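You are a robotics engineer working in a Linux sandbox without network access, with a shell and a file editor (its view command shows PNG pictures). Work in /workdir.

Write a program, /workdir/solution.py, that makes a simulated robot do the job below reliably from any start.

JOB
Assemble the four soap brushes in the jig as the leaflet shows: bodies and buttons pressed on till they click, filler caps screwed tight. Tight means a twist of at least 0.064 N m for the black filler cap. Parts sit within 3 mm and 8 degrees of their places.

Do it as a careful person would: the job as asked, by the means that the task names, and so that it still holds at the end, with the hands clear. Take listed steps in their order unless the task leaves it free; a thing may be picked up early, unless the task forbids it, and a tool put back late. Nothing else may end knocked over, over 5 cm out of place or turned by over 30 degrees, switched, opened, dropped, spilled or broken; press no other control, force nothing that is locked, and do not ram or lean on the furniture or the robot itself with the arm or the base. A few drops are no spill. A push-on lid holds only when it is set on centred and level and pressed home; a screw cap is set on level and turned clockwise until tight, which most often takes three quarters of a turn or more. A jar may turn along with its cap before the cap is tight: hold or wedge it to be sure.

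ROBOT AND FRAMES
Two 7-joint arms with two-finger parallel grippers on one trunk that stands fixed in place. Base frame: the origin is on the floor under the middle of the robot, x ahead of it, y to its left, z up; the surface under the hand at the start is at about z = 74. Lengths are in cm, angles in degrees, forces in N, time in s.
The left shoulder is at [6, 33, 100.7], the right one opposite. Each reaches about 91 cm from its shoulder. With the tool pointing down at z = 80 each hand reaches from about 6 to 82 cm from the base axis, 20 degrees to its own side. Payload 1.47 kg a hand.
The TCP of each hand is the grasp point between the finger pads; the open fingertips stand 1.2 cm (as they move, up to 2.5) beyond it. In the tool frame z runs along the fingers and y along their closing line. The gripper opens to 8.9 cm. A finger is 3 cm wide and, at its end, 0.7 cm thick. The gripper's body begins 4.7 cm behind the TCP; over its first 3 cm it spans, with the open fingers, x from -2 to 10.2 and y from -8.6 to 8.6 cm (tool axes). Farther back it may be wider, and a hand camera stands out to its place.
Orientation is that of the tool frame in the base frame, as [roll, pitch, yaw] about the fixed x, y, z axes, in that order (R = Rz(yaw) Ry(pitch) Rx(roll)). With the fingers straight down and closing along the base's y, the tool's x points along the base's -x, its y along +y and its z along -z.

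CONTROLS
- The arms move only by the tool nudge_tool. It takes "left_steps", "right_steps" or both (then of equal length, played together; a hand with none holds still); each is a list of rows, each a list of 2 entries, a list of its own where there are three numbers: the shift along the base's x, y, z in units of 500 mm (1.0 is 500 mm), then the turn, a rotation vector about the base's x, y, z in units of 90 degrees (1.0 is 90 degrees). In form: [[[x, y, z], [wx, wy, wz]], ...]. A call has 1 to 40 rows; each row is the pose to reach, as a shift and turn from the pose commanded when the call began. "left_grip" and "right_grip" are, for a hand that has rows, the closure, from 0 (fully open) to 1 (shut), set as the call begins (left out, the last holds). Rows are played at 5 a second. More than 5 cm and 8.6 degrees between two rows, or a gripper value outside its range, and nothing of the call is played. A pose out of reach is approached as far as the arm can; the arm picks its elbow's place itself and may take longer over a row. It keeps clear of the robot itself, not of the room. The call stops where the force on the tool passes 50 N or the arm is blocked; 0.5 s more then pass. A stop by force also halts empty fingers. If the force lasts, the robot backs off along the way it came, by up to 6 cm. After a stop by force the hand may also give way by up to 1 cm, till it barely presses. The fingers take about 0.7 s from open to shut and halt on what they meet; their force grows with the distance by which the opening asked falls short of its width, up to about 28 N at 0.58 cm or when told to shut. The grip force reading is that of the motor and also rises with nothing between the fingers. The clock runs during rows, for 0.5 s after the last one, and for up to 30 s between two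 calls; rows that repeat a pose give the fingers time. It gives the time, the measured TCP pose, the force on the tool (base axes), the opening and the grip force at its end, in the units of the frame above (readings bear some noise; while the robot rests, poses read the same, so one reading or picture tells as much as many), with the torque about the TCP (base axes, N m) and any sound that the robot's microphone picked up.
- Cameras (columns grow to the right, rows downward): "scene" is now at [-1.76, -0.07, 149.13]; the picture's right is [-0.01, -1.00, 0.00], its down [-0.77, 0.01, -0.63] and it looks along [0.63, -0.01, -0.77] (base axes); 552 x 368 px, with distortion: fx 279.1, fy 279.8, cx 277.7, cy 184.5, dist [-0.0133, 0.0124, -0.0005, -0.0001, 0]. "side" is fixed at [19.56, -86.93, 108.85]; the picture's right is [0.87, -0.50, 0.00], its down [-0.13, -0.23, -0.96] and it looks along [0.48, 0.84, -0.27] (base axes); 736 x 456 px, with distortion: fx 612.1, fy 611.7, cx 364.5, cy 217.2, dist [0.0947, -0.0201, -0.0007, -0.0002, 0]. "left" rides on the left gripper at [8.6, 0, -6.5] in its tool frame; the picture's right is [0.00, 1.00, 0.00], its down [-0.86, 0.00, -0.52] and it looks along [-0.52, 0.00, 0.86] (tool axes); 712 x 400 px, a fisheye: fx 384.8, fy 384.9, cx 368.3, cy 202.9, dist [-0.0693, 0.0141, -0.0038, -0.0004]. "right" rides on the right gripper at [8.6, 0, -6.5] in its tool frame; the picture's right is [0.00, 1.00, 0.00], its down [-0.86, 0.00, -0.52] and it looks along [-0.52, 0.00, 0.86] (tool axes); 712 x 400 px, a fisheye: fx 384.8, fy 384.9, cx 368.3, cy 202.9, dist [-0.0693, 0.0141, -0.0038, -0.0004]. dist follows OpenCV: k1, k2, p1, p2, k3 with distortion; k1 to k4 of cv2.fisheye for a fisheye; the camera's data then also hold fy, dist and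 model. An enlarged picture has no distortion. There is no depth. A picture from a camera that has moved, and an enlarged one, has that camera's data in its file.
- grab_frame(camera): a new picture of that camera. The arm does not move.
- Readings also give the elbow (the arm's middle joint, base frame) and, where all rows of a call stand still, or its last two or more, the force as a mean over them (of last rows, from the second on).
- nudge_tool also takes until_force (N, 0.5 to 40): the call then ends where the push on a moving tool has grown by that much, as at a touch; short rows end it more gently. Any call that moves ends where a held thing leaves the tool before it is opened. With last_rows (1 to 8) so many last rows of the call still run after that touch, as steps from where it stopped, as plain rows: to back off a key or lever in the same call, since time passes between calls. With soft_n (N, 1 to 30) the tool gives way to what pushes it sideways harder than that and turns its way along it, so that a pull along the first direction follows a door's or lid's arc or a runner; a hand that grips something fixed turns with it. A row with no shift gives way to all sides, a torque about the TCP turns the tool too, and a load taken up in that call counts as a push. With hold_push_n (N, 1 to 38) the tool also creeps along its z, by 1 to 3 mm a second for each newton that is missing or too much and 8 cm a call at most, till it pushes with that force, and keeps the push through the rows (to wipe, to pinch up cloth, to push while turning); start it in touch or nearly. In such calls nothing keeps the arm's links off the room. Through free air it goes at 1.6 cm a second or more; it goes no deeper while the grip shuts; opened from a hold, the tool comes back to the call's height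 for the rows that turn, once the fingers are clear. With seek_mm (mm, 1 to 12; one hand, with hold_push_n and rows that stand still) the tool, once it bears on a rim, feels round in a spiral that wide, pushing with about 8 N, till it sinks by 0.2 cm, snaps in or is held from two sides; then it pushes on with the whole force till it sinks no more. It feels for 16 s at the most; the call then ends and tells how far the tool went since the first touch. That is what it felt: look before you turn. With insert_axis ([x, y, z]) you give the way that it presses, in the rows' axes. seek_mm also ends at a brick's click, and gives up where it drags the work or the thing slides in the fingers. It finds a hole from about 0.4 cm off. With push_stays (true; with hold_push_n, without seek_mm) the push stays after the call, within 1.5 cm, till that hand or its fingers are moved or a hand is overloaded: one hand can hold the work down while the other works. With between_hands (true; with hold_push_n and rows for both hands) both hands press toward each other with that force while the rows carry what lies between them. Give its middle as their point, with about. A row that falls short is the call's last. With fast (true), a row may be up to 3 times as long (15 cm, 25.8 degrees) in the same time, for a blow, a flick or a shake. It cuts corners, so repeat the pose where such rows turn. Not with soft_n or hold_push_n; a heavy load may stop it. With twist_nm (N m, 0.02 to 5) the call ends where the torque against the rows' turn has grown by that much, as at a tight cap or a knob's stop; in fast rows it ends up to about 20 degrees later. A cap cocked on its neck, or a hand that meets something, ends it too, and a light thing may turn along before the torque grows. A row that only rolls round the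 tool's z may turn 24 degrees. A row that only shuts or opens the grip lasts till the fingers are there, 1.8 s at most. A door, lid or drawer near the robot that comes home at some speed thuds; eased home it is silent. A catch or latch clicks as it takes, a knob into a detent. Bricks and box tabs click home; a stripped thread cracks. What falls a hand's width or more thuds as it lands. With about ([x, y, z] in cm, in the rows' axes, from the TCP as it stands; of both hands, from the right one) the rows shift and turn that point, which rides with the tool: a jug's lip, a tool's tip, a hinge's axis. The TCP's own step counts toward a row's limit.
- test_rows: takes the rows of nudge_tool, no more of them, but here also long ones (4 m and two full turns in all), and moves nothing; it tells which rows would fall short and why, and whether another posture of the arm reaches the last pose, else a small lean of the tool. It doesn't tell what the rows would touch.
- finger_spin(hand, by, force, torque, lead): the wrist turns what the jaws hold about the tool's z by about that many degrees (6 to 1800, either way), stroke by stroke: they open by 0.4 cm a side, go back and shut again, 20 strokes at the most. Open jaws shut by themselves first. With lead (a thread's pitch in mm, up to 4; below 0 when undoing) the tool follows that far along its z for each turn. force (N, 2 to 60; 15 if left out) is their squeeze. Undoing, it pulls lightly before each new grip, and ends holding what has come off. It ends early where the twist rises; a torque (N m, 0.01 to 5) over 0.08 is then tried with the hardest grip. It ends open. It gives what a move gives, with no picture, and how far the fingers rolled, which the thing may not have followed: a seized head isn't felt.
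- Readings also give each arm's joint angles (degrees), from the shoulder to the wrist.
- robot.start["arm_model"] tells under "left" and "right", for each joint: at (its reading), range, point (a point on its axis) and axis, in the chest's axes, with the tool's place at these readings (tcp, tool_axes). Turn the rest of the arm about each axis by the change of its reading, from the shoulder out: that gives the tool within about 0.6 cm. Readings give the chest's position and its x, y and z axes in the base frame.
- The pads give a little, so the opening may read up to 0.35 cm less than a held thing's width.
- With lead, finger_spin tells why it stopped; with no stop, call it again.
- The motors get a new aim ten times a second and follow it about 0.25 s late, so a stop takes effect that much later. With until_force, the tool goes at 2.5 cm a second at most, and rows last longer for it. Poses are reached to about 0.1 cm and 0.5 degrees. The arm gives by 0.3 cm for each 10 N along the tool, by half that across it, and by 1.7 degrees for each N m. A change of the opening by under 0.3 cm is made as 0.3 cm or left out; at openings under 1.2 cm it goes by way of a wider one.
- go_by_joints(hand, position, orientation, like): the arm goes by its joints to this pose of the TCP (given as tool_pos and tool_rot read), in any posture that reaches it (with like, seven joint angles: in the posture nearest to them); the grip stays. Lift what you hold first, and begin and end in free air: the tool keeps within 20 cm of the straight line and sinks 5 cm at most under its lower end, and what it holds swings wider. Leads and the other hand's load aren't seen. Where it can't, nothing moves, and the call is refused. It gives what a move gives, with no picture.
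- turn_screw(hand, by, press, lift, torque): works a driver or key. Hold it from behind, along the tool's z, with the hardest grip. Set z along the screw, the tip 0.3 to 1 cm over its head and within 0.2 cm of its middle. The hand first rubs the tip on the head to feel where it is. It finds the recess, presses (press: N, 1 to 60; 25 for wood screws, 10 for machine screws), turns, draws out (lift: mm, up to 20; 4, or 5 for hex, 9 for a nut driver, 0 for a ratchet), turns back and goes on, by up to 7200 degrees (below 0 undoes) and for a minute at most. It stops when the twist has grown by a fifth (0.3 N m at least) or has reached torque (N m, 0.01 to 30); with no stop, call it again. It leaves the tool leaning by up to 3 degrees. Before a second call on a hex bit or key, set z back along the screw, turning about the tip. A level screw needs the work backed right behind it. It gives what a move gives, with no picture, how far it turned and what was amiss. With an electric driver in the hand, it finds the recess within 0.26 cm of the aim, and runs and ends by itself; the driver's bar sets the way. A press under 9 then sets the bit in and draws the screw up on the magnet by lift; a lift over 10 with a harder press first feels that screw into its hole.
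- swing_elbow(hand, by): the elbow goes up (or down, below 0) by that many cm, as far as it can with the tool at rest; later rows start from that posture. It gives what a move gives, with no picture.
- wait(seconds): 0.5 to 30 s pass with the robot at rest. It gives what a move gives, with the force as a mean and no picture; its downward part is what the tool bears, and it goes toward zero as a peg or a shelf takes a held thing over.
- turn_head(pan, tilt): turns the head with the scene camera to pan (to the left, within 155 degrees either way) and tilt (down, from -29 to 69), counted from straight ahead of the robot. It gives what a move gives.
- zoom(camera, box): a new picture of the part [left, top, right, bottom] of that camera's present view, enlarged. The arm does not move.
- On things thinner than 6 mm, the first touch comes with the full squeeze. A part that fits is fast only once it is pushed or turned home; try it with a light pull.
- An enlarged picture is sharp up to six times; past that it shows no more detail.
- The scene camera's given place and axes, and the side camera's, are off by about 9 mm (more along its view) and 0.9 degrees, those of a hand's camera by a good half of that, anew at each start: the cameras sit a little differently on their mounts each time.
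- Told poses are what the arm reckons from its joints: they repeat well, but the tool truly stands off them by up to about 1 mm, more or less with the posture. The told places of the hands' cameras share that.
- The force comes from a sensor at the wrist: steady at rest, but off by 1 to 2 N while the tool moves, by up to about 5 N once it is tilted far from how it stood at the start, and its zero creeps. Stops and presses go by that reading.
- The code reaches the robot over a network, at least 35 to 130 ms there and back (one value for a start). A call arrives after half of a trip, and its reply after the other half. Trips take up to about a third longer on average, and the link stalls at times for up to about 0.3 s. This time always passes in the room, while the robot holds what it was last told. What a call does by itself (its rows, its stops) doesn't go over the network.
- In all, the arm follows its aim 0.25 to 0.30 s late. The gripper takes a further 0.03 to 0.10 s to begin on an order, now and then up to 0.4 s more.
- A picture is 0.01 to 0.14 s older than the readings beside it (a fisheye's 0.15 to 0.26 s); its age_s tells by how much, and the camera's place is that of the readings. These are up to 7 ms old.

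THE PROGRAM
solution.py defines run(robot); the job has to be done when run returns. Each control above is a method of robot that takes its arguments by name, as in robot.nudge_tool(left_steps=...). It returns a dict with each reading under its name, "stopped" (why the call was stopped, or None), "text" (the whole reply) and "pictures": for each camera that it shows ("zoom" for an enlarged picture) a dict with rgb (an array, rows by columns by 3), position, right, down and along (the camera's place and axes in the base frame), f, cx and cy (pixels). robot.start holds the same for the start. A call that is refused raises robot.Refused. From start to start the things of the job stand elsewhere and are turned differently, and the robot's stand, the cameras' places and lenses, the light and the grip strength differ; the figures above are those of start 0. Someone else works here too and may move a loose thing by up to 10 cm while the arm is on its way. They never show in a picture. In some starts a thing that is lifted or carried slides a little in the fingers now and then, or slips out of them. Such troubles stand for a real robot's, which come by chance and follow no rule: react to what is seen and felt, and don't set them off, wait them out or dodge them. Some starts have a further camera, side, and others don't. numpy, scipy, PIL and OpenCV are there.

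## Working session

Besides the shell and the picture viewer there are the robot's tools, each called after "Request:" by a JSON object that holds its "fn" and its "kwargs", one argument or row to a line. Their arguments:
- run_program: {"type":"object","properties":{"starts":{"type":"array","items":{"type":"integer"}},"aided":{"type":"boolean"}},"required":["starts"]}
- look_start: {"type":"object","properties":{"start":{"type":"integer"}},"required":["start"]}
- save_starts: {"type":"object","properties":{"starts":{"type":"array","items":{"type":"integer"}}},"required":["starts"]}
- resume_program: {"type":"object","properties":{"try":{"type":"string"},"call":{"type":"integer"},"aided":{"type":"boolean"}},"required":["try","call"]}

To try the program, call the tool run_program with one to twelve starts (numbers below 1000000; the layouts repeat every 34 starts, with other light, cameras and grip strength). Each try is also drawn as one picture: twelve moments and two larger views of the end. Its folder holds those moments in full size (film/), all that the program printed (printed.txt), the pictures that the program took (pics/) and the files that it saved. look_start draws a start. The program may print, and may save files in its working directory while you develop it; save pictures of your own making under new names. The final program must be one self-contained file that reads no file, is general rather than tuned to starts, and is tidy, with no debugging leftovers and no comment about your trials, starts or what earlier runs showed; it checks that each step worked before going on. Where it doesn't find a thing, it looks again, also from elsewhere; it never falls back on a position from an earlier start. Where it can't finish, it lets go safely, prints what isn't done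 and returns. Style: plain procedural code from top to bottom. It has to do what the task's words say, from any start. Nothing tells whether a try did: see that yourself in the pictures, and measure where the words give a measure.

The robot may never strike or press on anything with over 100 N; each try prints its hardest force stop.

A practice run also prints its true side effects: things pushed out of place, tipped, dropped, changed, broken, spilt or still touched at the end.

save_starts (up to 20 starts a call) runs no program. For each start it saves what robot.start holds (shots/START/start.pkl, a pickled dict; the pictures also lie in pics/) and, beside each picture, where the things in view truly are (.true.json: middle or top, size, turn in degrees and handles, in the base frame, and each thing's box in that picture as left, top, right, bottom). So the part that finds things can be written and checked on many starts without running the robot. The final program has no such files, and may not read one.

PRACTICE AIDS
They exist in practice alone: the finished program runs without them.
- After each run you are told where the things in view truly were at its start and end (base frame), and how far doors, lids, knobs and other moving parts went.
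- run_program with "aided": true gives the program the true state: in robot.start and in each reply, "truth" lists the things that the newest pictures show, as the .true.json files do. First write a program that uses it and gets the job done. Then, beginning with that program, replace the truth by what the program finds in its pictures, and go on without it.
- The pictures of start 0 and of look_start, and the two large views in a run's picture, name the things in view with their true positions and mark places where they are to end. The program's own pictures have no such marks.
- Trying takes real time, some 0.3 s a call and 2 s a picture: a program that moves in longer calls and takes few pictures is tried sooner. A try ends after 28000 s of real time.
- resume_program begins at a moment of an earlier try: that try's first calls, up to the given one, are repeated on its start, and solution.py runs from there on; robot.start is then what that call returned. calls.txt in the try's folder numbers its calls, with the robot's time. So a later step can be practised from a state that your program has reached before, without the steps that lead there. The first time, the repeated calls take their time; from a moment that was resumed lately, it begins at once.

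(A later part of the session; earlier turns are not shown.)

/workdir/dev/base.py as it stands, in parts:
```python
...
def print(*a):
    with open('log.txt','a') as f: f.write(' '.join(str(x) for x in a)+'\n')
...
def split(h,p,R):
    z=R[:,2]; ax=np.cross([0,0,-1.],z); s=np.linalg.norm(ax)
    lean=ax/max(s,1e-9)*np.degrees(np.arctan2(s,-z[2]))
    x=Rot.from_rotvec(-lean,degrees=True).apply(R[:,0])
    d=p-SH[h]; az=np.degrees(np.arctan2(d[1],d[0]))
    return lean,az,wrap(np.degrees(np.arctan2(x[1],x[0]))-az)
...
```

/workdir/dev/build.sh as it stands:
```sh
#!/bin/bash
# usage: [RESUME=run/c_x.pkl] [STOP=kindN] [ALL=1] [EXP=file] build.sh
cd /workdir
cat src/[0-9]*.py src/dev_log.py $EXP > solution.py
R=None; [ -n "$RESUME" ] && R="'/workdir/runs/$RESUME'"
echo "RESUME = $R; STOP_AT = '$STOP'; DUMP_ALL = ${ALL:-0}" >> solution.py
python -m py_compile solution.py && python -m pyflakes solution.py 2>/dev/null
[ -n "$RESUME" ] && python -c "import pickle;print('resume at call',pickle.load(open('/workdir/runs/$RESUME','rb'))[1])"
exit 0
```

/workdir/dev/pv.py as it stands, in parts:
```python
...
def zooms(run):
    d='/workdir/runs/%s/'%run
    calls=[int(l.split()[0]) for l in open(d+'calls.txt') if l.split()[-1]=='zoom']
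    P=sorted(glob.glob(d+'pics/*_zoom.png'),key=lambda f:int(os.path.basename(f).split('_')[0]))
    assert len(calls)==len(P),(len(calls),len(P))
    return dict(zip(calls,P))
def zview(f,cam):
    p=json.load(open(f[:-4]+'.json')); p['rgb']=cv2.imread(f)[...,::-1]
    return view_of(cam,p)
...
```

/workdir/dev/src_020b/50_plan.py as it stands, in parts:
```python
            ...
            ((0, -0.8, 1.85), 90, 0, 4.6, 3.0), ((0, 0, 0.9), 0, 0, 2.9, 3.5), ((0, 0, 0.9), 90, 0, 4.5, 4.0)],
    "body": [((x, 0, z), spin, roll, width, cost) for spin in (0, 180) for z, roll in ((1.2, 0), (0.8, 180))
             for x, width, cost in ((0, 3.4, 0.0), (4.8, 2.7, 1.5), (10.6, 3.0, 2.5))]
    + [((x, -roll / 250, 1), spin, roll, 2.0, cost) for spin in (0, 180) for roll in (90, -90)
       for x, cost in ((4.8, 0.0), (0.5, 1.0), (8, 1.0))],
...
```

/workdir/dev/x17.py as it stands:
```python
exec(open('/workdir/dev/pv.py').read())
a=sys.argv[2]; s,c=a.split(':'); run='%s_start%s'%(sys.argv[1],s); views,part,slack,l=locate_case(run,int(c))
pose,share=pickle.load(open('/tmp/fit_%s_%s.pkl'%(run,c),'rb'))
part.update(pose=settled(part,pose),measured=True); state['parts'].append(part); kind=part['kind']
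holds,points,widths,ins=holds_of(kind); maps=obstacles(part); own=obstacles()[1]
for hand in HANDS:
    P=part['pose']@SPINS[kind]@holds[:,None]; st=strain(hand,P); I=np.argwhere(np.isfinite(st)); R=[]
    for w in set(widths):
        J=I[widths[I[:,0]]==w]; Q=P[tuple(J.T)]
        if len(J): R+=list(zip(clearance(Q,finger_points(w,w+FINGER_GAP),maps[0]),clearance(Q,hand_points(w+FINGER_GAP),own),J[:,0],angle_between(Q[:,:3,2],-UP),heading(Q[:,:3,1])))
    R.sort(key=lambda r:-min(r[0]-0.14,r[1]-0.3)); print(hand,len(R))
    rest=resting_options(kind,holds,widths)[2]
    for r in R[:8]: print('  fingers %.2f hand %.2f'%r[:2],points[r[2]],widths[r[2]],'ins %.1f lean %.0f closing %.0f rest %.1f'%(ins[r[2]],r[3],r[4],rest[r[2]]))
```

```bash
cd /workdir && python - <<'E'
import re
p='src/50_plan.py'; s=open(p).read()
old='''    "body": [((x, 0, z), spin, roll, width, cost) for spin in (0, 180) for z, roll in ((1.2, 0), (0.8, 180))
             for x, width, cost in ((0, 3.4, 0.0), (4.8, 2.7, 1.5), (10.6, 3.0, 2.5))]
'''
new='''    "body": [((x, 0, z), spin, roll, width, cost + shallow) for spin in (0, 180)
             for z, roll, shallow in ((1.2, 0, 0), (1.55, 0, 3), (0.8, 180, 0), (0.45, 180, 3))
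             for x, width, cost in ((0, 3.4, 0.0), (4.8, 2.7, 1.5), (10.6, 3.0, 2.5))]
'''
assert old in s
open(p,'w').write(s.replace(old,new))
E
cat dev/pv.py dev/lib.py | head -80; ls runs/020_start10 | head -20; time python dev/x16.py 020 10:348
```

```text
exec(open('/workdir/dev/ck.py').read())
import re,json,copy
def zooms(run):
    d='/workdir/runs/%s/'%run
    calls=[int(l.split()[0]) for l in open(d+'calls.txt') if l.split()[-1]=='zoom']
    P=sorted(glob.glob(d+'pics/*_zoom.png'),key=lambda f:int(os.path.basename(f).split('_')[0]))
    assert len(calls)==len(P),(len(calls),len(P))
    return dict(zip(calls,P))
def zview(f,cam):
    p=json.load(open(f[:-4]+'.json')); p['rgb']=cv2.imread(f)[...,::-1]
    return view_of(cam,p)
def locate_case(run,call):
    """state at the checkpoint before, the part and views of the locate that was logged at this call"""
    L=open('/workdir/runs/%s/log.txt'%run).read().split('\n'); name='pad0'
    for i,l in enumerate(L):
        if 'CHECKPOINT' in l: name=l.split()[3]
        if re.search(r'#%d locate'%call,l): break
    ck('%s/c_%s.pkl'%(run,name))
    m=re.search(r'locate (\w+) (\w+) (\w+) \[(.*?)\] (\S+)',l); kind,colour,hand=m.group(1,2,3); place=np.array(m.group(4).split(),float)
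    prev=[x for x in L[:i] if ' locate ' in x][-1:]
    n=3 if prev and m.group(0) in prev[0] and call-int(re.search(r'#(\d+)',prev[0]).group(1))<=3 else 2
    Z=zooms(run); cs=[c for c in sorted(Z) if c<=call][-n:]
    views=[zview(Z[c],hand) for c in cs]
    part=new_part(kind,colour,place); part['pose'][2,3]+=place[2]-middle_of(part)[2]
    state['parts']=[p for p in state['parts'] if p['placed'] or kind in ROUND and p['kind']!=kind or kind not in ROUND and (p['kind'],p['colour'])!=(kind,colour)]
    return views,part,float(m.group(5)),l
def tile(im,text,n=300):
    h,w=im.shape[:2]; k=max(h,w); im=cv2.resize(np.pad(im,((0,k-h),(0,k-w),(0,0))),(n,n),interpolation=cv2.INTER_AREA); cv2.putText(im,text,(4,20),0,0.6,(0,255,255),2); return im
import sys,glob,os,pickle,time; sys.path.insert(0,'/workdir/dev')
from mont import mont
from truth import things
for _f in sorted(glob.glob('/workdir/src/[0-9]*.py')): exec(compile(open(_f).read(),_f,'exec'))
np.set_printoptions(precision=2, suppress=True, linewidth=200)
def log(*a): pass
def load(f):
    d=pickle.load(open(f,'rb'))
    for v in d['views']: v['image']=cv2.imdecode(v['image'],1).astype(np.float32)*v['white']
    for p in d['state'].get('parts',[]): p.setdefault('measured',False); p['colour']=ROUND.get(p['kind'],p['colour'])
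    if 'part' in d: d['part']['colour']=ROUND.get(d['part']['kind'],d['part']['colour'])
    state.update(d['state']); state.setdefault('busy',None); state.setdefault('leaflet end',-29.0)
    state['ground']=height_map([carried(state['bench'],b) for b in (MAT,PLATE)])
    state['lowest ground']=cv2.erode(state['ground'],np.ones((9,9)))
    return d
def bgr(v,g=1.2): return np.uint8(np.clip(v['image'][...,::-1]*g,0,255)).copy()
def overlay(v,shape,pose,im=None,col=(0,0,255),crop=None,size=400):
    im=bgr(v) if im is None else im
    pts,px,n,w=visible_edges(v,shape,pose); px=px[w>1e-4]
    if crop:
        c=project(v,crop[0]); s=size/2/(crop[1]*magnification(v,crop[0]))
        M=np.float32([[s,0,size/2-s*c[0]],[0,s,size/2-s*c[1]]]); im=cv2.warpAffine(im,M,(size,size),flags=cv2.INTER_CUBIC); px=px*s+M[:,2]
    for q in px: cv2.circle(im,(int(round(q[0]*16)),int(round(q[1]*16))),16,col,-1,cv2.LINE_AA,4)
    return im
def desc(pose):
    return '%s tilt %.1f dir %.0f yaw %.1f'%(pose[:3,3],angle_between(pose[:3,2],UP),heading(pose[:3,2]),heading(pose[:3,0]))
c_body0.pkl
c_body1.pkl
c_body2.pkl
c_body3.pkl
c_button0.pkl
c_button2.pkl
c_button3.pkl
c_cap0.pkl
c_cap2.pkl
c_cap3.pkl
c_pad0.pkl
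c_pad1.pkl
c_pad2.pkl
c_pad3.pkl
c_plunger0.pkl
c_plunger2.pkl
c_plunger3.pkl
calls.txt
d001_survey.pkl
d002_survey.pklTraceback (most recent call last):
  File "/workdir/dev/x16.py", line 3, in <module>
    s,c=a.split(':'); run='%s_start%s'%(sys.argv[1],s); views,part,slack,l=locate_case(run,int(c))
                                                                           ~~~~~~~~~~~^^^^^^^^^^^^
  File "<string>", line 22, in locate_case
  File "<string>", line 7, in zooms
AssertionError: (236, 0)

real	0m0.761s
user	0m0.667s
sys	0m0.152s
```

```bash
cd /workdir && ls /tmp/fit_* 2>/dev/null; grep -n "#348\|#34[0-9] \|#35[0-9] " runs/020_start10/log.txt | cut -c1-260 | head -20; cat dev/ck.py; ls runs/020_start10 | tail -30; du -sh runs; df -h /workdir | tail -1
```

```text
/tmp/fit_020_start10_348.pkl
/tmp/fit_020_start13_1025.pkl
/tmp/fit_020_start13_763.pkl
/tmp/fit_020_start14_237.pkl
/tmp/fit_020_start14_378.pkl
/tmp/fit_020_start16_382.pkl
/tmp/fit_020_start19_206.pkl
/tmp/fit_020_start1_369.pkl
/tmp/fit_020_start1_397.pkl
/tmp/fit_020_start20_304.pkl
/tmp/fit_020_start22_644.pkl
/tmp/fit_020_start23_1615.pkl
/tmp/fit_020_start6_192.pkl
/tmp/fit_020_start8_200.pkl
307: 577.5 #341       swing left [ 33.93  47.85 103.01] [-31.4 -39.7  -0.1 143.1   5.6  68.3 -33. ]
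308: 577.5 #342       dump d023_survey
309: 577.5 #343       dump d024_survey
310: 577.5 #343 survey [('pad', 0), ('body', 3), ('plunger', 12), ('button', 4), ('cap', 8)]
311: 580.1 #344       swing left [60.06 24.68 93.99] [  8.2  16.    0.6 101.2  -0.3  62.9   9. ]
312: 581.3 #346       mount left [0.01 0.13 0.12] [70.01 24.65 99.75]
313: 584.5 #348       mount left [0.03 0.12 0.11] [61.72 12.62 98.08]
314: 584.5 #348 locate body blue left [59.93 25.91 75.85] 1.70 -> [54.29 25.85 75.24] tilt 5.3 dir -132 yaw -1.1 share 0.67 | err [-0.15  0.06  0.96] true tilt 177 yaw 179.0
315: 584.5 #348 FOUND? body [(array([ 3.6, 16.1,  0.5]), 5)]
316: 584.5 #348 NO PLAN body 1 1
317: 594.1 #350       swing left [ 33.98  47.9  102.97] [-31.2 -39.7  -0.3 143.2   5.5  68.  -33.3]
318: 594.1 #351       dump d025_survey
319: 594.1 #352       dump d026_survey
320: 594.1 #352 survey [('pad', 0), ('body', 3), ('plunger', 12), ('button', 4), ('cap', 8)]
321: 597.4 #353       swing left [59.91 24.87 94.07] [  8.4  15.6   0.1 101.6   0.1  62.8   8.4]
322: 599.6 #355       mount left [0.04 0.17 0.11] [ 69.69  24.23 100.38]
323: 602.8 #357       mount left [0.02 0.1  0.12] [64.8  38.02 98.77]
324: 602.8 #357 locate body blue left [59.52 25.69 76.55] 1.70 -> [54.38 25.79 75.15] tilt 4.4 dir -138 yaw -1.1 share 0.68 | err [-0.06  0.01  0.84] true tilt 177 yaw 179.0
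325: 602.8 #357 NO PLAN body 1 1
326: 602.8 #357 RESULT body 1 False
exec(open('/workdir/dev/lib.py').read())
def ck(f):
    s,c=pickle.load(open('/workdir/runs/'+f,'rb')); state.clear(); state.update(s)
    state['ground']=height_map([carried(state['bench'],b) for b in (MAT,PLATE)])
    state['lowest ground']=cv2.erode(state['ground'],np.ones((9,9)))
    state.setdefault('leaflet end',-29.0); state.setdefault('leads',[])
    return s
d089_cap.pkl
d090_cap.pkl
d091_cap.pkl
d092_cap.pkl
d093_seat.pkl
d094_seated.pkl
d095_survey.pkl
d096_survey.pkl
d097_cap.pkl
d098_cap.pkl
d099_cap.pkl
d100_cap.pkl
d101_cap.pkl
d102_cap.pkl
d103_cap.pkl
d104_cap.pkl
d105_survey.pkl
d106_survey.pkl
d107_cap.pkl
d108_cap.pkl
d109_cap.pkl
d110_cap.pkl
d111_cap.pkl
d112_cap.pkl
d113_cap.pkl
d114_cap.pkl
film.png
log.txt
printed.txt
solution.py
3.4G	runs
/dev/vda        252G  5.0G   77G   7% /
```

```bash
cd /workdir && python - <<'E'
p='dev/pv.py'; s=open(p).read()
s=s.replace("""    Z=zooms(run); cs=[c for c in sorted(Z) if c<=call][-n:]
    views=[zview(Z[c],hand) for c in cs]
""","""    views=[]
    if os.path.isdir('/workdir/runs/%s/pics'%run) and glob.glob('/workdir/runs/%s/pics/*_zoom.png'%run):
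        Z=zooms(run); cs=[c for c in sorted(Z) if c<=call][-n:]
        views=[zview(Z[c],hand) for c in cs]
""")
open(p,'w').write(s)
E
time python dev/x16.py 020 10:348 6:192 8:200 19:206 20:304 14:237 14:378 16:382; python dev/x17.py 020 10:348
```

```text
10:348 body [-1.77 16.02  1.08] tilt 174.5 dir 50 yaw -1.3 0.95
   1s right cost 11.4 HANDOVER lean 24 yaw 178 [0.   0.   0.45] 3.4 
6:192 pad [  0.3  -11.3    1.68] tilt 83.6 dir 76 yaw 164.3 0.92
   1s left cost 11.6 direct lean 31 yaw 71 [ 0.   -0.8   1.85] 4.6 
8:200 pad [  2.85 -16.68   1.52] tilt 150.9 dir 115 yaw 24.0 0.87
   1s left cost 28.0 relay lean 46 yaw -66 [0.  0.  0.9] 4.5 -> tool [39.97  7.37 76.92] lean 15 dir 150 yaw -30 part [39.6   7.58 75.45] tilt 90.0 dir 150 yaw -120.0
   1s right cost 9.5 direct lean 35 yaw 150 [ 0.   -0.8   1.85] 4.6 
19:206 pad [-9.6  -5.76 -0.6 ] tilt 84.7 dir -172 yaw 98.2 0.81
   1s left cost 6.9 relay lean 55 yaw 8 [0.   0.   1.85] 4.6 -> tool [50.41 29.54 77.05] lean 30 dir 180 yaw 0 part [49.02 29.54 73.99] tilt 0.0 dir 0 yaw -90.0
   1s left cost 0.7 direct lean 0 yaw -90 [0.   0.   1.85] 3.0 
20:304 body [-1.36 20.85  0.57] tilt 90.0 dir -93 yaw -3.2 0.94
   1s left cost 8.5 relay lean 1 yaw -3 [4.8  0.36 1.  ] 2.0 -> tool [34.8   9.08 77.48] lean 46 dir -135 yaw -45 part [30.73 11.8  75.17] tilt 44.0 dir -135 yaw -45.0
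   1s left cost 1.0 direct lean 15 yaw -45 [0.  0.  1.2] 3.4 
14:237 pad [  4.75 -20.19   1.69] tilt 150.0 dir 157 yaw 72.3 0.90
   1s right cost 23.4 relay lean 45 yaw -19 [0.   0.   1.85] 4.6 -> tool [44.15 -7.85 76.95] lean 15 dir -150 yaw 30 part [44.61 -7.58 75.51] tilt 90.0 dir -150 yaw -60.0
   1s left cost 9.2 direct lean 35 yaw -150 [ 0.   -0.8   1.85] 4.6 
14:378 body [-3.63 16.34  0.4 ] tilt 67.1 dir -90 yaw -0.1 0.94
   1s left cost 13.0 relay lean 23 yaw 0 [0.5  0.36 1.  ] 2.0 -> tool [36.   13.03 77.72] lean 46 dir -135 yaw -45 part [35.67 11.71 75.2 ] tilt 44.0 dir -135 yaw -45.0
   1s left cost 0.8 direct lean 15 yaw -45 [0.  0.  1.2] 3.4 
16:382 body [-1.53 10.46  4.14] tilt 6.5 dir 120 yaw 1.7 0.85
   1s left cost 0.2 direct lean 6 yaw 2 [0.  0.  1.2] 3.4 
left 2520
  fingers 0.16 hand 0.45 [0.   0.   0.45] 3.4 ins 5.5 lean 24 closing -91 rest 50.2
  fingers 0.18 hand 0.30 [0.   0.   0.45] 3.4 ins 5.5 lean 19 closing -91 rest 50.1
  fingers 0.14 hand 0.55 [0.   0.   0.45] 3.4 ins 5.5 lean 29 closing -91 rest 50.4
  fingers 0.13 hand 0.63 [0.   0.   0.45] 3.4 ins 5.5 lean 34 closing -91 rest 50.6
  fingers 0.11 hand 0.67 [0.   0.   0.45] 3.4 ins 5.5 lean 39 closing -91 rest 50.8
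  fingers 0.10 hand 0.67 [0.   0.   0.45] 3.4 ins 5.5 lean 44 closing -91 rest 51.0
  fingers 0.09 hand 0.64 [0.   0.   0.45] 3.4 ins 5.5 lean 49 closing -91 rest 51.3
  fingers 0.09 hand 0.57 [0.   0.   0.45] 3.4 ins 5.5 lean 54 closing -91 rest 51.6
right 1392
  fingers 0.16 hand 0.45 [0.   0.   0.45] 3.4 ins 5.5 lean 24 closing -91 rest 50.2
  fingers 0.16 hand 0.45 [0.   0.   0.45] 3.4 ins 5.5 lean 24 closing 89 rest 50.6
  fingers 0.18 hand 0.30 [0.   0.   0.45] 3.4 ins 5.5 lean 19 closing -91 rest 50.1
  fingers 0.18 hand 0.30 [0.   0.   0.45] 3.4 ins 5.5 lean 19 closing 89 rest 50.4
  fingers 0.14 hand 0.55 [0.   0.   0.45] 3.4 ins 5.5 lean 29 closing -91 rest 50.4
  fingers 0.13 hand 0.63 [0.   0.   0.45] 3.4 ins 5.5 lean 34 closing -91 rest 50.6
  fingers 0.11 hand 0.67 [0.   0.   0.45] 3.4 ins 5.5 lean 39 closing -91 rest 50.8
  fingers 0.10 hand 0.67 [0.   0.   0.45] 3.4 ins 5.5 lean 44 closing -91 rest 51.0
real	0m14.477s
user	0m14.312s
sys	0m0.364s
```

```bash
cd /workdir && cat > dev/final.sh <<'E'
#!/bin/bash
# builds the final solution.py (or $1) from src without the development lines
cd /workdir
OUT=${1:-solution.py}
cat src/[0-9]*.py | grep -Ev '^\s*log\(|# DEV$' > $OUT
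python - $OUT <<'P'
import ast,sys,builtins,re
s=open(sys.argv[1]).read(); t=ast.parse(s)
top={n.name for n in t.body if isinstance(n,ast.FunctionDef)}
for n in t.body:
    if isinstance(n,ast.Assign):
        top|={x.id for k in n.targets for x in ast.walk(k) if isinstance(x,ast.Name)}
    if isinstance(n,(ast.Import,ast.ImportFrom)): top|={(a.asname or a.name) for a in n.names}
loads={x.id for x in ast.walk(t) if isinstance(x,ast.Name) and isinstance(x.ctx,ast.Load)}
print('unused top:',sorted(top-loads-{'run'}))
for f in t.body:
    if isinstance(f,ast.FunctionDef):
        st={x.id for x in ast.walk(f) if isinstance(x,ast.Name) and isinstance(x.ctx,ast.Store)}|{a.arg for x in ast.walk(f) if isinstance(x,ast.arguments) for a in x.args+x.kwonlyargs+[y for y in (x.vararg,x.kwarg) if y]}|{x.name for x in ast.walk(f) if isinstance(x,ast.FunctionDef) and x is not f}
        ld={x.id for x in ast.walk(f) if isinstance(x,ast.Name) and isinstance(x.ctx,ast.Load)}
        if st-ld-{'_'}: print('unused in',f.name,st-ld-{'_'})
        if ld-st-top-set(dir(builtins)): print('UNDEFINED in',f.name,ld-st-top-set(dir(builtins)))
L=s.split('\n'); print(len(L),'lines; long:',[(i+1,len(l)) for i,l in enumerate(L) if len(l)>120])
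P
E
chmod +x dev/final.sh; dev/final.sh /tmp/final.py
cat > dev/drops_b.py <<'E'
exec_drops = None
E
sed -e "s/^DROPS = .*/DROPS = {('pad', 1), ('pad', 3), ('body', 0), ('body', 1), ('body', 2), ('body', 3)}/" dev/drops.py > dev/drops_b.py
EXP=dev/drops_b.py STOP=body3 dev/build.sh; tail -3 solution.py
```

```text
unused top: ['ndimage']
1837 lines; long: [(773, 124), (874, 122), (877, 122), (912, 121), (1001, 122), (1091, 125), (1097, 121), (1408, 125)]
    _fa(part, slack)
    log('FOUND?', part['kind'], [(carried(inverse(state['bench']), middle_of(p)), round(float(angle_between(p['pose'][:3, 2], UP)))) for p in loose(part['kind'], part['colour'])])
RESUME = None; STOP_AT = 'body3'; DUMP_ALL = 0
```

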